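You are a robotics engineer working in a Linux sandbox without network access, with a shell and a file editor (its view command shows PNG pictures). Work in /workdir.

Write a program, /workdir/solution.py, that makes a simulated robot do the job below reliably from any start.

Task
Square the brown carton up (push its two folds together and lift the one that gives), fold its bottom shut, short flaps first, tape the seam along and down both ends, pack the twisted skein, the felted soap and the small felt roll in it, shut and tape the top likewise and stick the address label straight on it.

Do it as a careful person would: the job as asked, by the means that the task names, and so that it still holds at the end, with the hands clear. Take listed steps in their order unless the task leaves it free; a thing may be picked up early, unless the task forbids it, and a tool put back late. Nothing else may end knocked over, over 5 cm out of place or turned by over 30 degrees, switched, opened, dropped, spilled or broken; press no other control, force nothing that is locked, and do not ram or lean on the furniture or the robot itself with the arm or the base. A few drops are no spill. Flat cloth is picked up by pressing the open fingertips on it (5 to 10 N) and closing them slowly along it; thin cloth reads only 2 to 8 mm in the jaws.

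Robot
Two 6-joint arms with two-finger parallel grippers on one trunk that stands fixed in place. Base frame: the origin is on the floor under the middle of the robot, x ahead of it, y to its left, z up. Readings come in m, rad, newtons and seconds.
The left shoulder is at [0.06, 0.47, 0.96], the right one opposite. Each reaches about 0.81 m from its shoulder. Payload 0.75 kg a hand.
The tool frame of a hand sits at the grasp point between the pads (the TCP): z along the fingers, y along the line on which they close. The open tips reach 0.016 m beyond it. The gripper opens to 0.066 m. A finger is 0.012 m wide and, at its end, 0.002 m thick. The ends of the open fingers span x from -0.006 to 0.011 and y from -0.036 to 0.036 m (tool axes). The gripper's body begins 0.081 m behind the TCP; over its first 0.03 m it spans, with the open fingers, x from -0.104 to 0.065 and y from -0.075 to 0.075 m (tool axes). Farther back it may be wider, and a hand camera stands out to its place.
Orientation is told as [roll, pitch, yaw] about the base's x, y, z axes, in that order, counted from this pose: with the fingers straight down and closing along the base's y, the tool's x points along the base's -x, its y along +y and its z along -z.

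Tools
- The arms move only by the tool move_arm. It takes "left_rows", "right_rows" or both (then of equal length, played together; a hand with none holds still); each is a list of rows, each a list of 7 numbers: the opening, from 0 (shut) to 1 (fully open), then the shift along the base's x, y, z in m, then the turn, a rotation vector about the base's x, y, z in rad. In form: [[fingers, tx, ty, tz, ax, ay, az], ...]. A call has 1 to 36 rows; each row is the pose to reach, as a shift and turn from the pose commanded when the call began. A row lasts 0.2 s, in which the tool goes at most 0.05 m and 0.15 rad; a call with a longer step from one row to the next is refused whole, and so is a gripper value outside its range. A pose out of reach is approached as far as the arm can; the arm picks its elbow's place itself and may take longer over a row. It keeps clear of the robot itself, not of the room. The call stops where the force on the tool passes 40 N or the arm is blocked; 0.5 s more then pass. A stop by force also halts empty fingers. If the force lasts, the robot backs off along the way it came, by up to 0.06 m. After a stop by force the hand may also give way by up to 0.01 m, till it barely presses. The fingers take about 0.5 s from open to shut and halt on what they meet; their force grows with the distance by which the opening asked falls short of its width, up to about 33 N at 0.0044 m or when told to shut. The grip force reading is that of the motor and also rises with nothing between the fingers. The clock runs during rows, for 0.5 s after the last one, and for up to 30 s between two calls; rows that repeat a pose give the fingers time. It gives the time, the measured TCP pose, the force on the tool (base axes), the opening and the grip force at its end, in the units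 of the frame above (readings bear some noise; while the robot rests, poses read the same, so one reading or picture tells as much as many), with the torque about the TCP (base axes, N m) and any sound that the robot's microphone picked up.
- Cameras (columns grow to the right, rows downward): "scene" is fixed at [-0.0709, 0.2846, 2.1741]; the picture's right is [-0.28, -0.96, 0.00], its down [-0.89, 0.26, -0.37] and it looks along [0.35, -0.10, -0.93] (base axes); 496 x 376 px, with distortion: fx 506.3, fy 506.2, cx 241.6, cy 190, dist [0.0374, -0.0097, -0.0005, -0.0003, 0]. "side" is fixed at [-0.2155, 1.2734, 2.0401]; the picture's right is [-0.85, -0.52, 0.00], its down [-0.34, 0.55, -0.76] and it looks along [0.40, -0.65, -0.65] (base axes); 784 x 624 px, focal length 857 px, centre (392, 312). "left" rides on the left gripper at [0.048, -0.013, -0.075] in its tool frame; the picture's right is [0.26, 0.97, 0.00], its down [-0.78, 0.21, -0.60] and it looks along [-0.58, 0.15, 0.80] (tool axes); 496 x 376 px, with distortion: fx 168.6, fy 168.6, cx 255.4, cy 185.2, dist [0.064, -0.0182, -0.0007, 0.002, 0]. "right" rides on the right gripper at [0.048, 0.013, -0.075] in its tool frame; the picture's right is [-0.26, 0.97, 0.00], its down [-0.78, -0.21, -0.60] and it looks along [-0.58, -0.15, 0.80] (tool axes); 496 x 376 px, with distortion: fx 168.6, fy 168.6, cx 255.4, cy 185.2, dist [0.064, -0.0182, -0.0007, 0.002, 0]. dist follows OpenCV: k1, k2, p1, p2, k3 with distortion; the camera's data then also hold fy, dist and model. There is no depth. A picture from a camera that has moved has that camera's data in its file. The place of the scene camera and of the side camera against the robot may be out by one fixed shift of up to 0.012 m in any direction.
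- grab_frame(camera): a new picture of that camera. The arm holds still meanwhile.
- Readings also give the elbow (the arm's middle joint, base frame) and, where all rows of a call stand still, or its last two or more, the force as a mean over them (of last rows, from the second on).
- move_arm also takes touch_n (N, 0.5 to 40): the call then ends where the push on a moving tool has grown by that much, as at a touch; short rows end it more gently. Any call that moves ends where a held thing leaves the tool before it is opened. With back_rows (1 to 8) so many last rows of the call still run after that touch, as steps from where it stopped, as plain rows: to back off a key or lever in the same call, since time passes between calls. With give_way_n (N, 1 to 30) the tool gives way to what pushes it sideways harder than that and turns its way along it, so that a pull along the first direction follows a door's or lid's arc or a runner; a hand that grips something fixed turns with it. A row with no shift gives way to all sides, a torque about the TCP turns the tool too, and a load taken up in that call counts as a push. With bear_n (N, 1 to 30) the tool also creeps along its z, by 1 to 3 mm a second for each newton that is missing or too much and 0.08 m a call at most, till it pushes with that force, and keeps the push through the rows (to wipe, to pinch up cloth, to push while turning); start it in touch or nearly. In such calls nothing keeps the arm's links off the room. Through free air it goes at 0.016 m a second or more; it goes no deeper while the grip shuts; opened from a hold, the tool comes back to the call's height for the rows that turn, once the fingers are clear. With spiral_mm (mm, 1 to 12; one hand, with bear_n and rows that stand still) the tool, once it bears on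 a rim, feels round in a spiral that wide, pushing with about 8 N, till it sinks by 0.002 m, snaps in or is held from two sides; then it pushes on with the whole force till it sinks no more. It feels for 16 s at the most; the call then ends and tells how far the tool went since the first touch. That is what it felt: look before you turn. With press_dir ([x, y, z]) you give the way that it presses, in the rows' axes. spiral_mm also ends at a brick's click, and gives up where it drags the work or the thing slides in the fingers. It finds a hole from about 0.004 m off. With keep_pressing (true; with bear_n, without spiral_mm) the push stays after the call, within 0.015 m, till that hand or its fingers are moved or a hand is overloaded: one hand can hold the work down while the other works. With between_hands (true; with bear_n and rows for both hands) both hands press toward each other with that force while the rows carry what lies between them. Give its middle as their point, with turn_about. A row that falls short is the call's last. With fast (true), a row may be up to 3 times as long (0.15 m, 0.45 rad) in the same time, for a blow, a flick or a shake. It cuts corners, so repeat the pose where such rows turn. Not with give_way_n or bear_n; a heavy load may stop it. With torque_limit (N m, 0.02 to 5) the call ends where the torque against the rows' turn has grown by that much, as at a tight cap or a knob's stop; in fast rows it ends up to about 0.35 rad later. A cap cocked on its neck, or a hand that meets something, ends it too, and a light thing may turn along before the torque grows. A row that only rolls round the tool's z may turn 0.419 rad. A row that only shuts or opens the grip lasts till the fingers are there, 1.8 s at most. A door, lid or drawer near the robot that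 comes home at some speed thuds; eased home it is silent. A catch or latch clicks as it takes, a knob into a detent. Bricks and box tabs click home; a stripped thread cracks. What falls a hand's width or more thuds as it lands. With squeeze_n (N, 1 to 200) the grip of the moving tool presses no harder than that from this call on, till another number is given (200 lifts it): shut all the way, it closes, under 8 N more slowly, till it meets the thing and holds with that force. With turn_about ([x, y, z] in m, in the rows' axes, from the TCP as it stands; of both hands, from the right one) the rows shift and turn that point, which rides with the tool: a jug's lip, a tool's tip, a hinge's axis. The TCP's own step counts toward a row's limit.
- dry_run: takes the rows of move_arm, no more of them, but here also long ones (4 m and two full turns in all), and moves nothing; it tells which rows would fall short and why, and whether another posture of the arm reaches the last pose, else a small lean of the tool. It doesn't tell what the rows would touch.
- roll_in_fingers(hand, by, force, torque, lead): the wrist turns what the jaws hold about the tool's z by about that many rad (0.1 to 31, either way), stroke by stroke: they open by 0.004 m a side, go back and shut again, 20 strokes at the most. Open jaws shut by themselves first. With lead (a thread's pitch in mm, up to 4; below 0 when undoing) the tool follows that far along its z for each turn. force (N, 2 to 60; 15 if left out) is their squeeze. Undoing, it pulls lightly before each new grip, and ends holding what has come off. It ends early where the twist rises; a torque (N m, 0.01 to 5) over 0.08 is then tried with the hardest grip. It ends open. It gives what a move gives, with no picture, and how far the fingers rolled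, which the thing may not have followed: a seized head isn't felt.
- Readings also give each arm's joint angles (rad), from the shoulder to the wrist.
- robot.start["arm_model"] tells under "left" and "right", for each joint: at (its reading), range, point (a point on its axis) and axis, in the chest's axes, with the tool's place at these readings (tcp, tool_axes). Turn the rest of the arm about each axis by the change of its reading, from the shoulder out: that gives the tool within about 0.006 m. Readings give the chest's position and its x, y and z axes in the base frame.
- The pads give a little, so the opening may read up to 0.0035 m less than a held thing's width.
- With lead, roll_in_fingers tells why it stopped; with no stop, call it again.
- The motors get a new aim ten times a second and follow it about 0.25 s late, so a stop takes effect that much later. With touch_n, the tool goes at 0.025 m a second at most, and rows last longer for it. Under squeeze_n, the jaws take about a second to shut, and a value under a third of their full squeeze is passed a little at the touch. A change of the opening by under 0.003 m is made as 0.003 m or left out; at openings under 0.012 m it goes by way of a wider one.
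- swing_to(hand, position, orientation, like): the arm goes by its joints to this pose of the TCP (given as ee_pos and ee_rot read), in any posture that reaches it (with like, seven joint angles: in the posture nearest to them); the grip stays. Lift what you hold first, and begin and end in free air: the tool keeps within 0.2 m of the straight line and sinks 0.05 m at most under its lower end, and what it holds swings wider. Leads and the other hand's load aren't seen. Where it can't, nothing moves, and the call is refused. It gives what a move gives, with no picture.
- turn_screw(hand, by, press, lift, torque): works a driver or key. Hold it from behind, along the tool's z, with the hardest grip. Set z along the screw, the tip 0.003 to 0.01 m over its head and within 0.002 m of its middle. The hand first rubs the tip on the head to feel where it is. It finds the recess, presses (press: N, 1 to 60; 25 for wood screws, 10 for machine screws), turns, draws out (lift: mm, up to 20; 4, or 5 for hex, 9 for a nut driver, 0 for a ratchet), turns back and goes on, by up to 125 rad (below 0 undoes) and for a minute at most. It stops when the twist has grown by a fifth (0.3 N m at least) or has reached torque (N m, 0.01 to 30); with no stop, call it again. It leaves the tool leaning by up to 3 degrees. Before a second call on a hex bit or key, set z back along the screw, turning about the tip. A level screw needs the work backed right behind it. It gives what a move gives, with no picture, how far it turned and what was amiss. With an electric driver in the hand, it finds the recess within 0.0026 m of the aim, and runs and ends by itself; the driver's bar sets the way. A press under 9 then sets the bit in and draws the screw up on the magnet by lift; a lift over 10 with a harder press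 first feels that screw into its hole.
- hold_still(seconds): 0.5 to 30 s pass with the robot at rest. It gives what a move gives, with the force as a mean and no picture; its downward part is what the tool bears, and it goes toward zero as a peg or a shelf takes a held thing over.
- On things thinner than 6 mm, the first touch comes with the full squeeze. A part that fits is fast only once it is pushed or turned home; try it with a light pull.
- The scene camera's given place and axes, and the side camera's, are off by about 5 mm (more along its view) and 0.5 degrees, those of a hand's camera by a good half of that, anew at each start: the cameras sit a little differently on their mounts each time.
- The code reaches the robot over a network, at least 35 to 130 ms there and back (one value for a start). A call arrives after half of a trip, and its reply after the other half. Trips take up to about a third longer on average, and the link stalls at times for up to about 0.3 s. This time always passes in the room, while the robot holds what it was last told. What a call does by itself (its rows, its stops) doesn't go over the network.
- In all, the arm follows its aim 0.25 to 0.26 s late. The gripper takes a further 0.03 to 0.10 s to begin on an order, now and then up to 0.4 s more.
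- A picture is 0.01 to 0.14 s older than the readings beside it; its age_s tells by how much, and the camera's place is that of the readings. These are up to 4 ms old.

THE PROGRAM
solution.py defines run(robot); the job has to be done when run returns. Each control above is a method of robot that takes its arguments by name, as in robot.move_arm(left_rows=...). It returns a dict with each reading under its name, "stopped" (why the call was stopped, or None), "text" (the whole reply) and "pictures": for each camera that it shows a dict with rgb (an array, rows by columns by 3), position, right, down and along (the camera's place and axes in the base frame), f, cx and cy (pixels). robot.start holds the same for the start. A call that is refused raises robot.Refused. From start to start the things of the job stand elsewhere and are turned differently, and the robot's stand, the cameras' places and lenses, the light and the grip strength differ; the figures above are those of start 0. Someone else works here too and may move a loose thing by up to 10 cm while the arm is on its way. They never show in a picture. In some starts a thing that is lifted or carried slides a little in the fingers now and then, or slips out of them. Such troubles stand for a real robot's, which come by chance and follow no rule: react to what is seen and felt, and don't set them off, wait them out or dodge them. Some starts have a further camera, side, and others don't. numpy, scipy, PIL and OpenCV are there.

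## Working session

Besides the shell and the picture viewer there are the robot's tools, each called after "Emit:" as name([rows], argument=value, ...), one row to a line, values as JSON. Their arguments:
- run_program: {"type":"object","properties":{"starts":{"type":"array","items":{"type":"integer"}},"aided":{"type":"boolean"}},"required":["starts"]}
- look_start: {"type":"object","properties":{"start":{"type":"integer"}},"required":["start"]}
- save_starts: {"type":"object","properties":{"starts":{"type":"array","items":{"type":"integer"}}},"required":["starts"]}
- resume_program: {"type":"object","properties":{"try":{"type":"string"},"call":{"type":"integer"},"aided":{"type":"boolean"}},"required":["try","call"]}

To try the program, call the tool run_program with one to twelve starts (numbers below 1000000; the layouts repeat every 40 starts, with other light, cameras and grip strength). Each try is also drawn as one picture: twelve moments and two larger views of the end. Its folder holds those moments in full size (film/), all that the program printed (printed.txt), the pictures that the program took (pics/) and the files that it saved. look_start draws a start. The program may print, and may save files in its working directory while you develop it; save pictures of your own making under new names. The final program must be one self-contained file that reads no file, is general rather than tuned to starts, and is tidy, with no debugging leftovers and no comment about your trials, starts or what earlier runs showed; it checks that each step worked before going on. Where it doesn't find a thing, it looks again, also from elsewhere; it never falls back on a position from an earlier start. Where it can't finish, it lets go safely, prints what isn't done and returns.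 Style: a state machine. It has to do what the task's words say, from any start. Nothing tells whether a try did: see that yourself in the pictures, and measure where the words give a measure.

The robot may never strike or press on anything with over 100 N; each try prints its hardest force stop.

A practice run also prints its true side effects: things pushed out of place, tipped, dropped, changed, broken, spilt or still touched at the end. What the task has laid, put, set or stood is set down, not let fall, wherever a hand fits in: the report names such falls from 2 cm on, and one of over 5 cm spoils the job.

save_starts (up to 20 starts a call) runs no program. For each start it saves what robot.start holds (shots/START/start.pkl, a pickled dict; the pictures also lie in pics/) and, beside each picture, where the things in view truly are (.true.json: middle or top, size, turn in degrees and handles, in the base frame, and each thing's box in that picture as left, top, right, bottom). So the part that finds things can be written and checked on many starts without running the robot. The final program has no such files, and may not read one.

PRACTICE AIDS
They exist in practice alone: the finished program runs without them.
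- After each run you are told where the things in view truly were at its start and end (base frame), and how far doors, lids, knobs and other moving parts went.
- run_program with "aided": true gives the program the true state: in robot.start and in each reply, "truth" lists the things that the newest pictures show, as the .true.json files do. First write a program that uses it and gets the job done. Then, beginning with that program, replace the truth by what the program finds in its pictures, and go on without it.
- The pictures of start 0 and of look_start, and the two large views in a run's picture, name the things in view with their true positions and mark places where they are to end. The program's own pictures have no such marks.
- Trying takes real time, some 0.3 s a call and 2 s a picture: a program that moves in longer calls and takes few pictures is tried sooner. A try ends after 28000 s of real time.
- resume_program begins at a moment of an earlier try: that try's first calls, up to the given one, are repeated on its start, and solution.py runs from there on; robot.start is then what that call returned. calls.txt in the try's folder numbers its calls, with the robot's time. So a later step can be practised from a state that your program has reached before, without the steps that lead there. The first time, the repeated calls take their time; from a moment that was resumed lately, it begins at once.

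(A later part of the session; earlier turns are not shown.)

```bash
cd /workdir; cat dev/src/b_eyes.py; cat dev/src/z_dbg.py; cat dev/src/t1.py; cat dev/off.py; cat dev/o3.py
```

```text
# ---------------------------------------------------------------- pictures

class View:
    """One picture, with the place of its camera."""

    def __init__(self, picture, camera, arm=None):
        self.rgb, self.camera, self.arm = np.ascontiguousarray(picture["rgb"]), camera, arm
        self.given = np.array(picture["position"], float), np.column_stack([picture[k] for k in ("right", "down", "along")])
        self.K = np.array([[picture["f"], 0, picture["cx"]], [0, picture.get("fy", picture["f"]), picture["cy"]], [0, 0, 1]])
        self.dist = np.array(picture.get("dist", np.zeros(5)), float)
        if arm:
            self.raw, self.model = arm.raw, arm.fk(arm.raw[2])[:2]
        smooth = cv2.GaussianBlur(self.rgb.astype(np.float32), (0, 0), 0.8)
        self.log = np.log(smooth + 10)
        bright, dull = smooth.max(axis=2), smooth.min(axis=2)
        grey = ((bright < 115) & (bright - dull < 0.18 * bright + 5)).astype(np.uint8)
        self.robot = cv2.dilate(cv2.morphologyEx(grey, cv2.MORPH_OPEN, np.ones((4, 4))), np.ones((5, 5)))
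        self.position, self.axes = self.given

    def place(self, mount):
        """Correct the camera's place for its mount (turn, shift) and for the offsets of the arm that bears it."""
        position, axes = self.given
        position, axes = position + axes @ mount[3:], axes @ turn(mount[:3])
        if self.arm:
            (p, _, q), (p0, R0) = self.raw, self.model
            p1, R1 = self.arm.pose(q + self.arm.offset)
            position, axes = p + p1 - p0 + R1 @ R0.T @ (position - p), R1 @ R0.T @ axes
        self.position, self.axes = position, axes
        return self

    def project(self, points):
        local = (points - self.position) @ self.axes
        depth = np.maximum(local[..., 2], 1e-6)
        x, y = local[..., 0] / depth, local[..., 1] / depth
        k1, k2, p1, p2, k3 = self.dist
        r2 = np.minimum(x * x + y * y, 4.0)
        scale = 1 + r2 * (k1 + r2 * (k2 + r2 * k3))
        u = (x * scale + 2 * p1 * x * y + p2 * (r2 + 2 * x * x)) * self.K[0, 0] + self.K[0, 2]
        v = (y * scale + 2 * p2 * x * y + p1 * (r2 + 2 * y * y)) * self.K[1, 1] + self.K[1, 2]
        return np.where((r2 < 4.0)[..., None], np.stack([u, v], axis=-1), -1e3)

    def bearings(self, pixels):
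        """Directions in the camera's own axes."""
        flat = cv2.undistortPoints(np.asarray(pixels, float).reshape(-1, 1, 2), self.K, self.dist)[:, 0]
        return units(np.column_stack([flat, np.ones(len(flat))]))

    def on_plane(self, pixels, z):
        rays = self.bearings(pixels) @ self.axes.T
        return self.position + rays * ((z - self.position[2]) / np.minimum(rays[:, 2:], -1e-3))

    @staticmethod
    def at(image, pixels, outside=0):
        column, row = np.rint(pixels[..., 0]).astype(int), np.rint(pixels[..., 1]).astype(int)
        inside = (column > 1) & (row > 1) & (column < image.shape[1] - 2) & (row < image.shape[0] - 2)
        values = image[row * inside, column * inside]
        values[~inside] = outside
        return values

    def clear(self, pixels):
        return self.at(self.robot, pixels, 1) == 0

    def sees(self, points, panels):
        """Which points no panel (corner and two sides) hides."""
        seen = np.ones(len(points), bool)
        away = np.linalg.norm(points - self.position, axis=1)
        for corner, a, b in panels:
            inverse = np.linalg.inv(np.column_stack([a, b, np.cross(a, b)]))
            eye, ray = inverse @ (self.position - corner), (points - self.position) @ inverse.T
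            k = -eye[2] / np.where(np.abs(ray[:, 2]) < 1e-9, 1e-9, ray[:, 2])
            hit = eye[:2] + k[:, None] * ray[:, :2]
            seen &= ~((k > 0) & ((1 - k) * away > 0.008) & (np.abs(hit - 0.5) < 0.51).all(axis=1))
        return seen

    def across(self, points, tangents):
        """Pixels of points on edges, and the directions across these edges."""
        pixels = self.project(points)
        along = units(self.project(points + 0.001 * tangents) - pixels)
        return pixels, along[..., ::-1] * [1, -1]

    def edges(self, shape, window):
        """For the shape's points that show an edge within the window: their numbers and the planes that hold the edges."""
        points, tangents, panels = shape
        pixels, normals = self.across(points, tangents)
        which = np.flatnonzero(self.clear(pixels) & self.sees(points, panels))
        if not len(which):
            return which, np.zeros((0, 3)), 0
        pixels, normals = pixels[which], normals[which]
        width = np.clip(window * self.K[0, 0] / np.linalg.norm(points[which] - self.position, axis=1), 1.2, 9.0)[:, None]
        steps = np.arange(-16, 16.1, 0.5)
        line = (pixels[:, None] + steps[:, None] * normals[:, None]).astype(np.float32)
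        profile = cv2.remap(self.log, line[..., 0], line[..., 1], cv2.INTER_LINEAR, borderMode=cv2.BORDER_REPLICATE)
        slope = np.linalg.norm(np.gradient(profile, axis=1), axis=2) * self.clear(line)
        weight = np.minimum(slope, 0.12) * np.exp(-0.5 * (steps / width) ** 2)
        found = weight.max(axis=1) > 0.018
        off = (weight ** 4 @ steps) / ((weight ** 4).sum(axis=1) + 1e-20)
        spot, along = pixels + off[:, None] * normals, normals[:, ::-1] * [1, -1]
        return which[found], units(np.cross(self.bearings(spot), self.bearings(spot + along)))[found], len(which)

    def gaps(self, points, planes):
        """How far points lie off the planes of their edges, in units of the expected error."""
        local = (points - self.position) @ self.axes
        return (local * planes).sum(axis=1) / (0.0008 + 0.3 * np.linalg.norm(local, axis=1) / self.K[0, 0])

    def response(self, spread):
        """For six directions, how much of an edge lies within so many pixels, over what is usual around."""
        gx, gy = (cv2.Sobel(self.log, -1, *order, scale=0.125) for order in ((1, 0), (0, 1)))
        slopes = [np.linalg.norm(gx * cos(a) + gy * sin(a), axis=2) for a in range(0, 180, 30)]
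        size = 2 * int(spread) + 1
        maps = []
        for k, slope in enumerate(slopes):
            edge = np.clip((slope - slopes[k - 3] - 0.008) / 0.05, 0, 1) * (self.robot == 0)
            edge = cv2.GaussianBlur(cv2.dilate(edge.astype(np.float32), np.ones((size, size))), (0, 0), 0.5 + 0.5 * spread)
            maps.append((edge - cv2.blur(edge, (8 * size + 9,) * 2)) * (self.robot == 0))
        return np.stack(maps, axis=-1)

    def match(self, response, points, tangents):
        """The response at points on edges."""
        pixels, normals = self.across(points, tangents)
        bins = np.rint(np.arctan2(normals[..., 1], normals[..., 0]) / math.radians(30)).astype(int) % 6
        return np.take_along_axis(self.at(response, pixels), bins[..., None], axis=-1)[..., 0]


def soften(residuals, scale):
    """Residuals whose squares grow only slowly beyond the scale, so that strays count little."""
    return scale * np.sign(residuals) * np.sqrt(np.log1p((residuals / scale) ** 2))


def outline(lines, panels=()):
    """A shape: points along lines (start, end, number of points), their directions, and the panels that may hide them."""
    points = [a + np.outer((np.arange(n) + 0.5) / n, b - a) for a, b, n in lines]
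    return np.vstack(points), np.vstack([np.tile(unit(b - a), (n, 1)) for a, b, n in lines]), list(panels)


def placed(shape, x, y, yaw):
    points, tangents, panels = shape
    R, t = rot(Z, yaw), vec(x, y, TABLE)
    return points @ R.T + t, tangents @ R.T, [(R @ c + t, R @ a, R @ b) for c, a, b in panels]


def search(shape, views, guess, span, turn_span, step):
    """The places (x, y, yaw) on the table around a guess where a shape meets most edges, the best first."""
    offsets = np.arange(-span, span + 1e-6, step)
    shifts = np.array([(dx, dy, 0) for dx in offsets for dy in offsets])
    yaws = guess[2] + np.arange(-turn_span, turn_span + 1e-6, 400 * step)
    scores = np.zeros((len(yaws), len(shifts)))
    for view in views:
        response = view.response(min(4.0, 0.6 * step * view.K[0, 0] / norm(view.position - level(guess))))
        for k, yaw in enumerate(yaws):
            points, tangents, panels = placed(shape, *guess[:2], yaw)
            seen = np.flatnonzero(view.sees(points, panels))[::2]
            scores[k] += view.match(response, points[seen] + shifts[:, None], tangents[seen]).sum(axis=1)
    peaks = []
    for flat in np.argsort(-scores, axis=None)[:300]:
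        k, i = divmod(flat, len(shifts))
        peak = vec(guess[0] + shifts[i, 0], guess[1] + shifts[i, 1], yaws[k])
        if all(norm((peak - other) * vec(1, 1, 0.002)) > 2.5 * step for other in peaks):
            peaks.append(peak)
    return peaks[:3]


def refine(shape_of, start, spread, views, windows=(0.007, 0.004, 0.003, 0.002)):
    """Fit the numbers of a shape to the edges in the views. Also gives the share of its visible points that lie on one."""
    start, spread, y, share = np.array(start, float), np.array(spread, float), np.zeros(len(start)), 0.0
    for window in windows:
        shape = shape_of(start + y * spread)
        found = [view.edges(shape, window) for view in views]

        def gaps(y):
            points = shape_of(start + y * spread)[0]
            return np.concatenate([view.gaps(points[which], planes) for view, (which, planes, _) in zip(views, found)])

        y = least_squares(lambda y: np.r_[soften(gaps(y), 1.5), 2 * y], y, max_nfev=5).x
        share = (np.abs(gaps(y)) < 1.5).sum() / (sum(f[2] for f in found) + 20)
    return start + y * spread, share


def flat_carton():
    """The flat carton about the middle of its lower long wall; x runs from its left fold to its right fold."""
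    lines = [(vec(-0.105, -0.05, 0.004), vec(-0.105, 0.05, 0.004), 8), (vec(0.245, -0.05, 0.008), vec(0.245, 0.05, 0.008), 8)]
    for k in (1, -1):
        for (x0, y0), (x1, y1), z, n in (((-0.1, 0.1215), (0.03, 0.1215), 0.002, 10), ((0.04, 0.1215), (0.24, 0.1215), 0.011, 16),
                                         ((-0.1015, 0.055), (-0.1015, 0.115), 0.004, 6), ((0.035, 0.055), (0.035, 0.115), 0.01, 6),
                                         ((0.2415, 0.055), (0.2415, 0.115), 0.008, 6)):
            lines.append((vec(x0, k * y0, z), vec(x1, k * y1, z), n))
    return outline(lines)


def matches(views):
    """Pairs of bearings to the same features: numbers of the two views and the bearing in each."""
    sift, matcher, features, rows = cv2.SIFT_create(nfeatures=1200, contrastThreshold=0.02), cv2.BFMatcher(), [], []
    for view in views:
        grey = cv2.resize(cv2.cvtColor(view.rgb, cv2.COLOR_RGB2GRAY), None, fx=2, fy=2, interpolation=cv2.INTER_CUBIC)
        spots, codes = sift.detectAndCompute(grey, cv2.resize(1 - view.robot, None, fx=2, fy=2))
        features.append((view.bearings(np.array([s.pt for s in spots]) / 2 - 0.25), codes) if len(spots) > 10 else None)
    for i, j in itertools.combinations(range(len(views)), 2):
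        if features[i] is None or features[j] is None:
            continue
        pairs = [a for a, b in matcher.knnMatch(features[i][1], features[j][1], k=2) if a.distance < 0.7 * b.distance]
        a, b = features[i][0][[m.queryIdx for m in pairs]], features[j][0][[m.trainIdx for m in pairs]]
        good = np.abs(np.cross(a @ views[i].axes.T, b @ views[j].axes.T) @ unit(views[j].position - views[i].position)) < 0.12
        if good.sum() >= 8:
            rows += [(i, j, *x, *y) for x, y in zip(a[good], b[good])][::1 + good.sum() // 50]
    return np.array(rows)


class Eyes:
    """Takes pictures and works out where the cameras and the hands truly are."""

    def __init__(self, hands):
        self.hands = hands
        self.mounts = {camera: np.zeros(6) for camera in ("left", "right", "scene")}

    def look(self, arm=None):
        camera = arm.name if arm else "scene"
        picture = self.hands.robot.grab_frame(camera=camera)["pictures"][camera]
        return View(picture, camera, arm).place(self.mounts[camera])

    def calibrate(self, views):
        """Fit joint offsets, camera mounts and the flat carton's place to features and edges; gives that place."""
        arms, pairs, flat = (self.hands.L, self.hands.R), matches(views), flat_carton()
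        first, second = pairs[:, 0].astype(int), pairs[:, 1].astype(int)
        per_arm = [0.02] * 3 + [0.07] * 3 + [0.004] * 3 + [0.005] * 3 + [0.003] * 3
        spread = np.array(per_arm * 2 + [0.01] * 3 + [0.012] * 3 + [0.05, 0.05, 10])
        base = np.zeros(len(spread))

        def apply(y):
            x = base + y * spread
            for arm, part in zip(arms, (x[:15], x[15:30])):
                arm.offset, arm.shift, self.mounts[arm.name] = part[:6], part[6:9], part[9:]
            self.mounts["scene"] = x[30:36]
            for view in views:
                view.place(self.mounts[view.camera])
            return x[36:]

        def residuals(y, scale, found=None):
            points = placed(flat, *apply(y))[0]
            places, axes = np.array([v.position for v in views]), np.array([v.axes for v in views])
            a, b = np.einsum("nij,nj->ni", axes[first], pairs[:, 2:5]), np.einsum("nij,nj->ni", axes[second], pairs[:, 5:])
            na, nb = np.cross(places[second] - places[first], a), np.cross(places[second] - places[first], b)
            parts = [soften((na * b).sum(axis=1) / np.sqrt((na ** 2 + nb ** 2).sum(axis=1)) / 0.003, scale), 2 * y]
            if found:
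                gaps = [v.gaps(points[which], planes) for v, (which, planes, _) in zip(views, found)]
                return np.concatenate(parts + [soften(np.concatenate(gaps), scale)])
            drift = [np.mean([v.position - v.given[0] for v in views if v.arm is arm], axis=0) / 0.002 for arm in arms]
            return np.concatenate(parts + drift)

        y = np.zeros(len(spread))
        for scale in (10, 3, 1.5):
            y = least_squares(residuals, y, args=(scale,), max_nfev=8).x
        apply(y)
        steep = sorted(views, key=lambda v: -v.clear(v.project(placed(flat, 0.44, 0.12, -90)[0])).sum())[:5]
        fits = [refine(lambda x: placed(flat, *x), peak, (0.02, 0.02, 5), views)
                for peak in search(flat, steep, (0.44, 0.12, -90), 0.24, 48, 0.012)]
        base[36:], share = max(fits, key=lambda fit: fit[1])
        for window in (0.01, 0.006, 0.003, 0.002):
            shape = placed(flat, *apply(y))
            found = [view.edges(shape, window * (1.5 if view.arm is None else 1)) for view in views]
            y = least_squares(residuals, y, args=(1.5, found), max_nfev=5).x
        place = apply(y)
        for arm in arms:
            arm.correct()
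            arm.adopt()
        return place, share


def table_front(views):
    """The x of the table's front edge."""
    xs = np.arange(0.16, 0.45, 0.003)
    points = np.array([[(x, y, TABLE) for y in np.arange(-0.4, 0.5, 0.015)] for x in xs])
    return xs[np.argmax(sum(view.match(view.response(1), points, Y).sum(axis=1) for view in views))]


# ---------------------------------------------------------------- development aids
import pickle, time
np.set_printoptions(precision=3, suppress=True, linewidth=200)
_row = Arm.row
def row(self, p, R, gain):
    miss = self.ik(p, R)[1]
    if miss > 0.002:
        self.missed = max(getattr(self, "missed", 0), miss)
    return _row(self, p, R, gain)
Arm.row = row
_go = Hands.go
def go(self, ways, *a, **k):
    n = len(self.heard)
    r = _go(self, ways, *a, **k)
    for x in ways:
        if getattr(x, "missed", 0):
            print(f"  REACH {x.name} short by {x.missed:.3f} going to {x.aim[0].round(3)} q {x.aim_q.round(2)}"); x.missed = 0.0
    if r and "as much as was asked" not in r:
        print("  STOP", r[:160])
    if self.heard[n:]:
        print("  ", " | ".join(self.heard[n:])[:200])
    return r
Hands.go = go
SURVEY = [(0.30, 0.42, 1.02, 0, 15, 0), (0.33, 0.45, 0.98, -50, 30, 0), (0.34, 0.33, 1.0, -60, 45, 50), (0.33, 0.22, 0.98, -30, 20, 90),
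          (0.28, 0.18, 1.0, -20, 35, 0), (0.32, 0.17, 0.96, -50, 40, -60), (0.30, 0.20, 1.0, 20, 35, -40), (0.33, 0.30, 0.97, 40, 25, 0), (0.27, 0.33, 1.03, -15, 45, 0), (0.22, 0.4, 1.02, -30, 10, 0)]
def run(robot):
    b = Hands(robot); log = []
    b.solid["back"] = [between((0.5, -1, 0), (1, 1, 1.04))]
    for x, y, z, toward, tilt, roll in SURVEY:
        b.travel({a: (vec(x, y * a.side, z), lean(toward * a.side, tilt, roll * a.side), 1) for a in (b.L, b.R)})
        for a in (b.L, b.R):
            r = robot.grab_frame(camera=a.name); log.append((a.name, r))
        print(b.L.q.round(2), b.R.q.round(2))
    log.append(("scene", robot.grab_frame(camera="scene")))
    pickle.dump((robot.start, log), open("survey.pkl", "wb"))
    try:
        print(len(open("/workdir/dev/cam.py").read()))
    except Exception as e:
        print(e)
import sys, pickle, time, glob
sys.path.insert(0, '/workdir/dev')
exec(open('/workdir/dev/src/a_base.py').read()); exec(open('/workdir/dev/src/b_eyes.py').read())
import lay
from PIL import Image
np.set_printoptions(precision=1, suppress=True, linewidth=200)
class Fake:
    def __init__(self, start): self.start = start
def survey(s):
    start, log = pickle.load(open(f'/workdir/runs/060_start{s}/survey.pkl', 'rb'))
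    h = Hands(Fake(start)); e = Eyes(h); views = []
    for cam, r in log:
        a = {'left': h.L, 'right': h.R}.get(cam)
        if a:
            a.read(start); p0, R0, _ = a.raw; c0 = start['pictures'][cam]; c = r['pictures'][cam]
            A = lambda c: np.column_stack([c[k] for k in ("right", "down", "along")])
            R = Rotation.from_matrix(A(c) @ A(c0).T @ R0).as_matrix(); p = c['position'] - R @ R0.T @ (c0['position'] - p0)
            a.raw = p, R, max(a.postures(p, R)[0], key=lambda q: q[4])
        views.append(View(r['pictures'][cam], cam, {'left': h.L, 'right': h.R}.get(cam)))
    truth = {t['name']: t for _, r in log for t in r['truth']}
    return h, e, views, {**lay.things(s), **truth}
def calibrated(s):
    h, e, views, T = survey(s)
    h.L.offset, h.L.shift, h.R.offset, h.R.shift, e.mounts = pickle.load(open(f'/workdir/tmp/cal{s}.pkl', 'rb'))
    for v in views: v.place(e.mounts[v.camera])
    return h, e, views, T
exec(open('/workdir/dev/off.py').read())
from collections import defaultdict
S = defaultdict(list)
for s in (0, 3, 5, 6, 10, 22, 26, 39):
    h, e, views, T = calibrated(s)
    def pts(name, us, vs=(0,), dz=0):
        t = T[name]; u = heading(t['yaw']); v = heading(t['yaw'] + 90)
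        return np.array([np.array(t['centre']) + a * u + b * v + dz * Z for a in us for b in vs])
    P = dict(carton=pts('brown carton', np.arange(-0.08, 0.22, 0.02), (-0.08, -0.02, 0.02, 0.08), 0.005), skein=pts('twisted skein', (-0.05, -0.04, -0.03, 0.03, 0.04, 0.05)),
             soap=pts('felted soap', (-0.028, -0.022, 0.022, 0.028), (-0.005, 0.005), 0.005), roll=pts('small felt roll', (-0.05, -0.04, -0.03, 0.03, 0.04, 0.05)),
             handle=pts('teal tape gun', (-0.13, -0.11, -0.09, -0.07), (-0.018,)), hub=pts('teal tape gun', (0.025, 0.055), (-0.005, 0.02), 0.026), orange=pts('teal tape gun', (-0.004, 0.084), (0.0085,), 0.025),
             label=pts('address label', (-0.034, 0.034), np.arange(-0.05, 0.05, 0.01)), table=pts('teal tape gun', np.arange(-0.15, 0.0, 0.02), (-0.06, 0.03), -0.029),
             panel=np.array([(table_front(views[:6]) + 0.5, y, 0.95) for y in (-0.2, -0.15, -0.1)]))
    for cam in ('left', 'right', 'scene'):
        C = {}
        for k, p in P.items():
            c = [v.at(v.rgb, u)[v.clear(u) | (k == 'panel')] for v in views if v.camera == cam for u in [v.project(p)]]
            c = np.vstack(c); C[k] = c[c.max(1) > 0]
        ref = np.median(C['carton'], 0); S['ref'].append(ref)
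        g = vec(170, 130, 85) / ref
        for k, c in C.items():
            if len(c): S[k].append(np.r_[cv2.cvtColor((np.median(c, 0) * g / 255).astype(np.float32)[None, None], cv2.COLOR_RGB2HSV)[0, 0] * [1, 100, 255]])
for k, v in S.items():
    v = np.array(v)
    if k == 'soap': v[:, 0] = wrap(v[:, 0])
    print(k, np.percentile(v, [0, 10, 50, 90, 100], axis=0).T.round(0).astype(int).tolist())
```

```bash
cd /workdir; cat dev/steps1.py; cat dev/gunlib.py; cat dev/lay.py
```

```text
TABLE = 0.74
def square(b, c, yaw, end=140):
    e = heading(yaw); n = np.cross(Z, e); c = vec(c[0], c[1], 0.74)
    RL = lean(yaw, 13); RR = lean(yaw + 180, 18)
    pl = c - 0.121 * e; pr = c + 0.261 * e
    b.go(L=tip_at(pl + 0.10 * Z, RL, 0.6), R=tip_at(pr + 0.10 * Z, RR, 0), free="LR")
    b.go(L=tip_at(pl + 0.02 * Z, RL), R=tip_at(pr + 0.02 * Z, RR), step=0.02, free="LR")
    b.go(L=tip_at(pl + 0.001 * Z, RL), R=tip_at(pr, RR), step=0.004)
    zl, zr = b.L.tip[2] - 0.74, b.R.tip[2] - 0.74 + 0.0045
    b.go(L=tip_at(pl + zl * Z, RL), R=tip_at(pr + zr * Z, RR), step=0.005)
    b.go(L=tip_at(pl + 0.013 * e + zl * Z, RL, None, 2 * e), R=tip_at(pr - 0.013 * e + zr * Z, RR, None, -2 * e), step=0.005)
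    pl, pr = b.L.tip.copy(), b.R.tip.copy()
    def slide(th):
        return np.interp(th, [30, 90], [0, 0.08]) * e
    def arc(th):
        t = math.radians(th)
        return pr + slide(th) + 0.14 * (math.cos(t) - 1) * e + (0.14 * math.sin(t) - np.interp(th, [30, 90], [0, 0.025])) * Z
    def force(th):
        return np.interp(th, [0, 10, 30, 60, 90], [17, 15, 10, 7, 6])
    def at(ts):
        b.go(L=[tip_at(pl + slide(t) + np.interp(t, [30, 90], [0, 0.008]) * Z, lean(yaw, np.interp(t, [30, 85], [13, 52])), None, force(t) * e) for t in ts],
             R=[tip_at(arc(t), lean(yaw + 180, np.interp(t, [40, 90], [18, 0])), None, -force(t) * e) for t in ts], step=0.01)
    at([0, 2, 4, 6, 8, 10]); at([14, 18, 22, 26, 30]); at([40, 50, 60, 70, 80, 90]); b.show(90); b.tr()
    top = b.R.tip.copy(); RR = b.R.aim[1]
    b.go(R=tip_at(top - 0.004 * Z, RR, None, -5 * e - 10 * Z), step=0.005)
    b.go(L=[tip_at(b.L.tip + 0.03 * Z - 0.06 * e, b.L.aim[1], None, 0 * e), tip_at(pl + 0.18 * Z - 0.1 * e, RL)], free="L")
    def over(th, push):
        t = math.radians(th)
        return tip_at(top + 0.125 * math.cos(t) * e + 0.125 * (math.sin(t) - 1) * Z - 0.004 * Z, lean(yaw + 160, np.interp(th, [100, 140], [0, 25])) @ rot(Z, -20), None, push)
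    b.go(R=[over(t, np.interp(t, [90, 120], [1, 0.3]) * (-4 * e - 10 * Z)) for t in range(95, end + 1, 5)], step=0.01); b.show(end, "R"); b.tr()
    b.go(R=[over(t, 0 * e) for t in range(end, 69, -10)], step=0.02); b.show(end, "R"); b.tr()
    b.go(R=(b.R.aim[0] + 0.03 * e + 0.08 * Z,), free="R")

def roll(b, c0, c1, yaw, half, phi0, phi1, lift, force=5.0, peek=False):
    """c0, c1: grip centre before and after; the axis runs along heading(yaw) from the left hand to the right."""
    e = heading(yaw)
    def hands(c, phi, gap, f):
        beta = np.clip(50 * math.cos(math.radians(phi)), -35, 35); Q = rot(e, phi); out = {}
        for key, s in (("L", 1), ("R", -1)):
            R = Q @ lean(yaw + 90 - 90 * s, 90 - beta)
            out[key] = tip_at(c - s * (half + gap) * e, R, 1.0, s * f * e)
        return out
    def go(poses, **k):
        return b.go(L=[p["L"] for p in poses], R=[p["R"] for p in poses], **k)
    b.travel(**hands(c0 + 0.10 * Z, phi0, 0.04, 0)); b.joints()
    go([hands(c0, phi0, 0.03, 0)], free="LR"); b.show("beside")
    go([hands(c0, phi0, 0.005, 0), hands(c0, phi0, 0.0, force)], step=0.01); b.show("squeezed"); b.tr()
    way = []
    for k in np.linspace(0, 1, 13):
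        way.append(hands(c0 + (c1 - c0) * k + lift(k) * Z, phi0 + (phi1 - phi0) * k, 0, force))
    for part in (way[:4], way[4:9], way[9:]):
        go(part, step=0.02); b.show("rolling"); b.tr(); b.joints()
    go([hands(c1, phi1, 0, force)], step=0.008); b.show("down"); b.tr()
    go([hands(c1, phi1, 0.0, 0), hands(c1, phi1, 0.04, 0)], step=0.01, free="LR"); b.tr()
    go([hands(c1 + 0.12 * Z, phi1, 0.06, 0)], free="LR")

def stand_up(b, c, yaw, goal, goal_yaw):
    """c: middle of the wall that lies on the table."""
    e = heading(yaw); n = np.cross(Z, e); mid = vec(c[0], c[1], TABLE + 0.0735)
    R = lean(yaw + 90, 45); p = mid + 0.107 * e - 0.095 * n
    b.travel(R=(p - 0.05 * R[:, 2] + 0.03 * Z - 0.02 * n, R, 1)); b.joints()
    b.go(R=(p - 0.04 * R[:, 2], R), free="R")
    b.go(R=(p, R), step=0.015); b.show("at flap", "R")
    b.go(R=[(None, None, 0)] * 4); b.show("pinched", "R"); b.tr()
    way = []
    for k in np.linspace(0, 1, 13)[1:]:
        Q = rot(Z, (goal_yaw - yaw) * k) @ rot(e, -90 * k)
        z = np.interp(k, [0, 0.25, 0.6, 1], [0.0735, 0.17, 0.19, 0.16])
        m = mid + (goal - mid) * k; m[2] = TABLE + z
        way.append((m + Q @ (p - mid), Q @ R))
    for part in (way[:4], way[4:8], way[8:]):
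        b.go(R=part, free="R"); b.show("turning", "R"); b.tr(); b.joints()
    b.go(R=(way[-1][0] - 0.039 * Z, None, None, -2 * Z), step=0.01); b.show("down", "R"); b.tr()
    b.go(R=[(None, None, 1, 0 * Z)] * 3); b.tr()
    b.go(R=(b.R.aim[0] - 0.07 * b.R.aim[1][:, 2],), free="R")

def frame(b, fresh=True):
    """Middle on the table, heading of the long sides, heading of the short sides (both mod 180)."""
    for cam in ("side", "scene") if fresh else ():
        b.look(cam); T = b.truth
        if "brown carton" in T:
            break
    T = b.known
    c, e = np.array(T["brown carton"]["centre"]), heading(T["brown carton"]["yaw"])
    n = np.cross(Z, e); n *= np.sign(n @ (np.array(T["brown carton inside"]["top"]) - c))
    th = math.radians(next((t["now"] if "back" not in k else 180 - t["now"] for k, t in b.truth.items() if k.endswith("wall")), 90))
    d = math.cos(th) * e + math.sin(th) * n
    c = c + 0.07 * d + 0.002 * n; c[2] = TABLE
    return c, azimuth(e), azimuth(d)

def fold(b, c, d, normal, half, rim, r=0.05, tilt=58, grip=0.5, stops=(20, 45, 70, 90), keep=False):
    """d: from the middle to the left hand's crease; normal: that flap's outward normal."""
    def at(th, s):
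        t = math.radians(th); off = 0.006
        n = s * normal
        return tip_at(c + s * half * d + rim * Z - (r * math.sin(t) - off * math.cos(t)) * n + (r * math.cos(t) + off * math.sin(t)) * Z, lean(azimuth(-n), tilt), grip)
    def go(ts, **k):
        return b.go(L=[at(t, 1) for t in ts], R=[at(t, -1) for t in ts], **k)
    def out(s, gap, up):
        p, R, g, _ = at(0, s)
        return p + gap * s * normal + up * Z, R, g
    b.travel(L=out(1, 0.05, 0.06), R=out(-1, 0.05, 0.06)); b.joints()
    b.go(L=out(1, 0.03, 0), R=out(-1, 0.03, 0), free="LR")
    last = 0
    for end in stops:
        go(list(range(last, end, 10)) + [end], step=0.012); last = end; b.show(f"{end} {tang(b.L, normal):.1f} {tang(b.R, normal):.1f}"); b.tr()
    if not keep:
        go(range(end, -1, -15), step=0.02)
        b.go(L=out(1, 0.04, 0.05), R=out(-1, 0.04, 0.05), free="LR"); b.tr()

def tang(a, d):
    r = a.p - a.shoulder; t = unit(vec(-r[1], r[0], 0)); return a.force @ t / (t @ d)

def yaw_by(b, c, across, rim, angle, goal):
    """Pinch the long flap on the side of across and turn the carton about its middle."""
    R = lean(azimuth(across) + 90, 0); p = c + 0.072 * across + (rim + 0.055) * Z
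    R = min((R, R @ rot(Z, 180)), key=lambda R: sum(b.R.cost(min(b.R.postures(c + Q @ (p - c), Q @ R)[0], key=b.R.cost)) for Q in (np.eye(3), rot(Z, angle))))
    b.travel(R=(p + 0.07 * Z, R, 1)); b.joints(); b.go(R=(p, R), step=0.015); b.go(R=[(None, None, 0)] * 4); b.show("pinch", "R")
    b.go(R=[(c + (goal - c) * k + rot(Z, angle * k) @ (p - c) + np.interp(k, [0, 0.2, 0.8, 1], [0.01, 0.02, 0.02, 0]) * Z, rot(Z, angle * k) @ R) for k in np.linspace(0, 1, 11)], step=0.02); b.joints(); b.tr()
    b.go(R=[(None, None, 1)] * 3); b.go(R=(b.R.aim[0] + 0.07 * Z,), free="R")

def crease(b, key, w, n, side, depth=0.024):
    """w: middle of the crease; n: inward; side: level and along the crease, away from the robot."""
    R = lean(azimuth(side), 10)
    def at(x, z, grip=1):
        return tip_at(w + 0.028 * side + (x - 0.036) * n + z * Z, R, grip)
    b.travel(**{key: at(-0.045, 0.11)})
    b.go(**{key: at(-0.035, 0.048)}, free=key)
    for way in ([at(0.0, 0.048), at(0.02, 0.044)], [at(0.038, 0.03), at(0.042, 0.0)], [at(0.042, -depth)]):
        b.go(**{key: way}, step=0.012); b.show("fold", key); b.tr()
    b.go(**{key: [at(0.036, -depth, g) for g in (0.8, 0.6, 0.4, 0.2, 0, 0, 0)]}); b.show("crease", key); b.tr()

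def pinch(b, key, p, side, down=4):
    R = lean(azimuth(side), 0); arm = getattr(b, key)
    R = min((R, R @ rot(Z, 180)), key=lambda R: arm.cost(min(arm.postures(p, R)[0], key=arm.cost)))
    b.travel(**{key: (p + 0.07 * Z, R, 1)}); b.go(**{key: (p, R)}, step=0.015); b.go(**{key: [(None, None, 0)] * 4}); b.go(**{key: (None, None, None, -down * Z)})

def let_go(b, keys, up=0.07):
    b.go(**{k: [(None, None, 1, 0 * Z)] * 3 for k in keys}); b.go(**{k: (getattr(b, k).aim[0] + up * Z,) for k in keys}, free=keys)

def recrease(b, key, w, n, side, depth=0.026):
    R = lean(azimuth(side), 10)
    def at(x, z, grip=1):
        return tip_at(w + 0.028 * side + (x - 0.036) * n + z * Z, R, grip)
    b.travel(**{key: at(0.042, 0.10)})
    b.go(**{key: at(0.042, 0.04)}, free=key)
    b.go(**{key: at(0.042, -depth)}, step=0.012); b.show("fold", key); b.tr()
    for _ in range(3):
        if not b.go(**{key: [at(0.036, -depth, 0)] * 5}):
            break
    b.show("crease", key); b.tr()

def push_long(b, key, w, n, stops, r=0.055, tilt=55, grip=0.5):
    R = lean(azimuth(n), tilt)
    def at(th):
        t = math.radians(th); off = 0.005
        return tip_at(w + (r * math.sin(t) - off * math.cos(t)) * n + (r * math.cos(t) + off * math.sin(t)) * Z, R, grip)
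    b.travel(**{key: (at(0)[0] - 0.05 * n + 0.05 * Z, R, grip)}); b.joints()
    b.go(**{key: (at(0)[0] - 0.03 * n, R)}, free=key)
    last = 0
    for end in stops:
        b.go(**{key: [at(t) for t in list(range(last, end, 10)) + [end]]}, step=0.012); last = end; b.show(f"{end} {tang(getattr(b, key), n):.1f}", key); b.tr()

def vee(b, key, w, n, stops, r=0.045, tilt=45, press=12, start=0):
    """Push a long flap in with the upper finger; the lower one ends at the wall."""
    arm = getattr(b, key)
    R = min((lean(azimuth(n), tilt, s) for s in (90, -90)), key=lambda R: arm.cost(min(arm.postures(w, R)[0], key=arm.cost)))
    up = R[:, 1] * np.sign(R[2, 1])
    def at(th, f=0, r=r):
        t = math.radians(th); off = 0.004
        return tip_at(w + (r * math.sin(t) - off * math.cos(t)) * n + (r * math.cos(t) + off * math.sin(t)) * Z - 0.034 * up, R, 1, -f * Z)
    def arc(th):
        return at(th, np.interp(th, [45, 90], [0, press]), np.interp(th, [45, 90], [0.056, r]))
    b.travel(**{key: (arc(start)[0] - 0.05 * n + 0.05 * Z, R, 1)}); b.joints()
    b.go(**{key: (arc(start)[0] - 0.03 * n, R)}, free=key)
    last = start
    for end in stops:
        b.go(**{key: [arc(t) for t in list(range(last, end, 10)) + [end]]}, step=0.012); last = end; b.show(f"{end} {tang(arm, n):.1f}", key); b.tr()

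def straddle(b, c, ya):
    s = heading(ya); n = heading(ya + 90); w = c - 0.07 * n + 0.171 * Z + 0.065 * s
    R = lean(ya + 180, 35)
    def at(th):
        t = math.radians(th); r = np.interp(th, [0, 90], [0.055, 0.048]); g = np.interp(th, [30, 90], [1, 0.6])
        return tip_at(w + (r * math.sin(t) - 0.002 * math.cos(t) + 0.033 * g) * n + (r * math.cos(t) + 0.003 * math.sin(t)) * Z, R, g, np.interp(th, [0, 20, 60, 90], [0, 1, 1, 1]) * 6 * math.cos(t) * n - np.interp(th, [0, 60, 90], [0, 6, 16]) * Z)
    b.go(L=[(b.L.aim[0], None, 1, 0 * Z)] * 3)
    b.go(L=at(0), free="L"); b.show("0", "L"); b.tr()
    for ts in ((10, 20, 30, 45), (55, 65, 75, 85, 90)):
        b.go(L=[at(t) for t in ts], step=0.01); b.show(ts[-1], "L"); b.tr()

def steady(b, key, w, n, r=0.04, press=12):
    arm = getattr(b, key)
    R = min((lean(azimuth(n), 45, s) for s in (90, -90)), key=lambda R: arm.cost(min(arm.postures(w, R)[0], key=arm.cost)))
    up = R[:, 1] * np.sign(R[2, 1]); p = w + r * n + 0.002 * Z - 0.034 * up
    b.travel(**{key: tip_at(p + 0.04 * Z - 0.02 * n, R, 1)})
    b.go(**{key: tip_at(p + 0.015 * Z, R)}, free=key)
    b.go(**{key: tip_at(p, R, 1, -press * Z)}, step=0.006)

def flip(b, c, ya, force=12.0, sense=-1, beta0=40):
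    """Squeeze the long walls and turn end over end; ya heads to the near end."""
    e = heading(ya + 90); yaw = ya + 90
    def hands(z, phi, gap, f):
        beta = np.clip(60 * math.cos(math.radians(phi)), -beta0, beta0); Q = rot(e, sense * phi); out = {}
        for key, s in (("L", 1), ("R", -1)):
            R = Q @ lean(yaw + 90 - 90 * s, 90 - beta, 90 + 90 * s * sense)
            out[key] = tip_at(c + z * Z - s * (0.072 + gap) * e, R, 1.0, s * f * e)
        return out
    def go(poses, **k):
        return b.go(L=[p["L"] for p in poses], R=[p["R"] for p in poses], **k)
    z0 = 0.10
    b.travel(**hands(z0 + 0.10, 0, 0.05, 0), like={'R': vec(0.8, 0, 2, -0.4, -0.4, -2.5)}); b.joints()
    go([hands(z0, 0, 0.03, 0)], free="LR"); b.show("beside")
    go([hands(z0, 0, 0.005, 0), hands(z0, 0, 0.0, force)], step=0.01); b.show(f"squeezed {tang(b.L, e):.1f} {tang(b.R, e):.1f}"); b.tr()
    go([hands(z0 + 0.07, 0, 0.0, force)], step=0.015); b.show("lifted"); b.tr()
    for a in (0, 60, 120):
        go([hands(z0 + 0.07, phi, 0, force) for phi in range(a + 15, a + 61, 15)], step=0.02); b.show(f"{a + 60} {tang(b.L, e):.1f} {tang(b.R, e):.1f}"); b.tr(); b.joints()
    go([hands(0.175 - z0, 180, 0, force)], step=0.012); b.show("down"); b.tr()
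    go([hands(0.175 - z0, 180, 0.0, 0), hands(0.175 - z0, 180, 0.04, 0)], step=0.01, free="LR"); b.tr()
    go([hands(0.2, 180, 0.07, 0)], free="LR")

def tip_on_end(b, c, ya, force=10.0, grip=0.7, z0=0.13, off=0.05):
    s = heading(ya); e = heading(ya + 90)
    def hands(phi, gap, f, up=0.0):
        t = math.radians(phi); out = {}
        g = c + (0.11 * phi / 90 - off) * s + (z0 * math.cos(t) + (0.107 + off) * math.sin(t) + up) * Z
        for key, k in (("L", 1), ("R", -1)):
            R = lean(azimuth(k * e), 86, k * (phi - 30))
            out[key] = tip_at(g - k * (0.0735 + gap) * e, R, grip, k * f * e)
        return out
    def go(poses, **k):
        return b.go(L=[p["L"] for p in poses], R=[p["R"] for p in poses], **k)
    b.travel(**hands(0, 0.05, 0, 0.05)); b.joints()
    go([hands(0, 0.025, 0)], free="LR")
    go([hands(0, 0.003, 0), hands(0, 0, force)], step=0.01); b.show("squeezed"); b.tr()
    go([hands(phi, 0, force, 0.015) for phi in (0, 15, 30, 45)], step=0.02); b.show("45"); b.tr(); b.joints()
    go([hands(phi, 0, force, 0.015) for phi in (60, 75, 90)], step=0.02); b.show("90"); b.tr(); b.joints()
    go([hands(90, 0, force, -0.004)], step=0.008); b.show("down"); b.tr()
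    go([hands(90, 0, 0, -0.004), hands(90, 0.04, 0)], step=0.01, free="LR"); b.tr()
    go([hands(90, 0.05, 0, 0.12)], free="LR")
    return c + (0.11 - off + 0.1745 - z0) * s

def set_upright(b, foot, ya, goal, goal_ya, tilt=55, roll=180):
    s = heading(ya); e = heading(ya + 90)
    p = foot - 0.15 * s + 0.137 * Z + 0.072 * e; R = lean(ya, tilt, roll)
    b.travel(R=(p - 0.06 * R[:, 2] + 0.05 * Z, R, 1)); b.joints()
    b.go(R=(p - 0.05 * R[:, 2], R), free="R")
    b.go(R=(p, R), step=0.015); b.show("at flap", "R")
    b.go(R=[(None, None, 0)] * 4); b.show("pinched", "R"); b.tr()
    end = goal + 0.03 * heading(goal_ya) + 0.072 * heading(goal_ya + 90)
    def at(phi, up):
        t = math.radians(phi); q = p + (end - p) * phi / 90; q[2] = TABLE + 0.137 * math.cos(t) + 0.15 * math.sin(t) + up
        return q, rot(Z, (goal_ya - ya) * phi / 90) @ rot(e, phi) @ R
    for part in ((0, 15, 30), (45, 60), (75, 90)):
        b.go(R=[at(phi, 0.03) for phi in part], step=0.025); b.show(part[-1], "R"); b.tr(); b.joints()
    b.go(R=(*at(90, 0), None, -2 * Z), step=0.01); b.show("down", "R"); b.tr()
    b.go(R=[(None, None, 1, 0 * Z)] * 3); b.tr()
    b.go(R=(b.R.aim[0] - 0.07 * b.R.aim[1][:, 2],), free="R"); b.tr()
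ROLLER = vec(0.1415, -0.0505, 0)
HANDLE = vec(-0.093, -0.018, 0)
def align(a, b):
    c = np.cross(unit(a), unit(b))
    return turn(c / max(norm(c), 1e-9) * math.atan2(norm(c), unit(a) @ unit(b)))
class Held:
    def __init__(self, b, g, yaw):
        self.b = b; G = rot(Z, yaw)
        self.R = b.R.R.T @ G; self.p = b.R.R.T @ (g + G @ ROLLER - b.R.p)
    def now(self):
        a = self.b.R
        return a.p + a.R @ self.p, a.R @ self.R
    def fix(self, apply=True, tag=""):
        self.b.look("side"); t = self.b.truth.get("teal tape gun")
        if not t:
            self.b.look("left"); t = self.b.truth.get("teal tape gun")
        a = self.b.R; r, G = self.now()
        c, h = np.array(t["centre"]), np.array(t["handles"][0])
        G2 = align(G @ HANDLE, h - c) @ G; r2 = c + G2 @ ROLLER
        box = ""
        if "brown carton" in self.b.truth:
            cc, ya, _ = frame(self.b, False); s = heading(ya); fl = [round(v["now"]) for k, v in sorted(self.b.truth.items()) if k.endswith(("back bottom flap", "front bottom flap"))]
            box = f"s,n,z {(1000 * vec((r2 - cc) @ s, (r2 - cc) @ heading(ya + 90), r2[2] - 0.9145)).round(0)} psi {wrap(math.degrees(math.atan2(G2[2, 0], G2[:, 0] @ s)) + 180) - 180:.0f} box {cc[:2].round(3)} {ya} {fl}"
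        print(f"   {tag} {box} off {(G.T @ (r2 - r) * 1000).round(0)} F {a.force.round(0)}")
        if apply:
            self.R, self.p = a.R.T @ G2, a.R.T @ (r2 - a.p)
    def at(self, point, s, psi):
        u = math.cos(math.radians(psi)) * s + math.sin(math.radians(psi)) * Z; w = np.cross(Z, s)
        R = np.column_stack([u, np.cross(w, u), w]) @ self.R.T
        return point - R @ self.p, R
def take_gun(b, du=-0.05, tilt=35, dz=0.0, roll=180):
    t = b.gun() or b.gun("scene") or b.gun("right") or dict(centre=[0.481, -0.309, 0.769], yaw=-6); g = np.array(t["centre"]); yaw = t["yaw"]
    u, v = heading(yaw), heading(yaw + 90)
    p = g + du * u - 0.018 * v + dz * Z; R = lean(yaw, tilt, roll)
    b.travel(R=(p + 0.12 * Z, R, 1)); b.joints()
    b.go(R=(p + 0.04 * Z, R, 1), free="R")
    b.go(R=(p, R), step=0.015)
    b.go(R=[(None, None, 0)] * 4)
    h = Held(b, g, yaw)
    b.go(R=(p + 0.12 * Z, R, None, 3.5 * Z), step=0.02); h.fix(tag="lifted")
    return h
def nominal(b, tilt=35, du=-0.05, roll=180):
    h = Held(b, vec(0, 0, 0), 0); Rg = lean(0, tilt, roll)
    h.R, h.p = Rg.T, Rg.T @ (ROLLER - vec(du, -0.018, 0))
    return h
def tape(b):
    return {k: v for k, v in b.truth.items() if "tape" in k and "gun" not in k}
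def put_gun(b, h, g, yaw):
    G = rot(Z, yaw); R = G @ h.R.T; p = g + G @ ROLLER - R @ h.p
    b.travel(R=(p + 0.15 * Z, R, 0, 3.5 * Z)); b.joints(); h.fix(True, "over home")
    R = G @ h.R.T; p = g + G @ ROLLER - R @ h.p
    R = lean(yaw, 35, 180); p = g + G @ vec(-0.05, -0.018, 0) + (p - g - G @ vec(-0.05, -0.018, 0)) * vec(1, 1, 0)
    b.go(R=(p + 0.07 * Z, R), free="R"); b.go(R=(p + 0.004 * Z, R, None, 0 * Z), step=0.008); b.show("gun down", "R"); b.gun()
    b.go(R=[(None, None, 1)] * 3); b.go(R=(p + 0.12 * Z, R), free="R"); b.gun()
import json, numpy as np, math
def things(s):
    T={}
    for c in ('side','scene','left','right'):
        try:
            for t in json.load(open(f'/workdir/shots/{s}/pics/000_{c}.true.json'))['things']: T.setdefault(t['name'],t)
        except FileNotFoundError: pass
    return T
def H(d): return np.array([math.cos(math.radians(d)),math.sin(math.radians(d))])
def rect(c,yaw,l,w):
    u=H(yaw);v=H(yaw+90)
    return np.array([np.array(c[:2])+a*l/2*u+b*w/2*v for a in np.linspace(-1,1,15) for b in np.linspace(-1,1,7)])
def gunpts(t):
    u=H(t['yaw']);v=H(t['yaw']+90);c=np.array(t['centre'][:2])
    P=[c+0.04*u+0.0085*v+0.054*H(a) for a in range(0,360,15)]+[c+a*u+(-0.018+b)*v for a in np.linspace(-0.155,-0.02,10) for b in (-0.013,0.013)]+[c+0.1415*u-0.0505*v+0.014*H(a) for a in range(0,360,60)]+[c+0.13*u-0.025*v]
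    return np.array(P)
if __name__=='__main__':
  for s in range(40):
    T=things(s); c=T['brown carton']; e=H(c['yaw']); n=H(c['yaw']+90); C=np.array(c['centre'][:2])
    items=np.vstack([rect(T[k]['centre'],T[k]['yaw'],*T[k]['size'][:2]) for k in ('twisted skein','felted soap','small felt roll') if k in T])
    if 'teal tape gun' not in T or 'address label' not in T: print(s,C,c['yaw'],'hidden',[k for k in ('teal tape gun','address label') if k not in T]); continue
    g=gunpts(T['teal tape gun'])
    def clear(P,side,band):
        a=(P-C)@e; b=(P-C)@n
        m=np.abs(b)<band
        if not m.any(): return 0.3
        return min(0.3,(-0.105-a[m].max()) if side<0 else (a[m].min()-0.245))
    print(s,C,int(c['yaw']),'L %.3f %.3f  R %.3f %.3f'%(clear(items,-1,0.05),clear(items,-1,0.125),clear(g,1,0.05),clear(g,1,0.125)),'gun',T['teal tape gun']['centre'][:2],int(T['teal tape gun']['yaw']),'lab',T['address label']['centre'][:2] if 'address label' in T else None,int(T['address label']['yaw']),'leaf',T['leaflet']['centre'][:2],int(T['leaflet']['yaw']))

_things = things
def things(s):
    T = _things(s)
    if 'brown carton' not in T:
        k = T.get('brown carton inside')
        if k:
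            e = H(k['yaw']); n = H(k['yaw'] + 90); c = np.array(k['top'][:2]) + 0.0445 * n
            T['brown carton'] = dict(centre=[*c, 0.742], yaw=k['yaw'])
    return T
```

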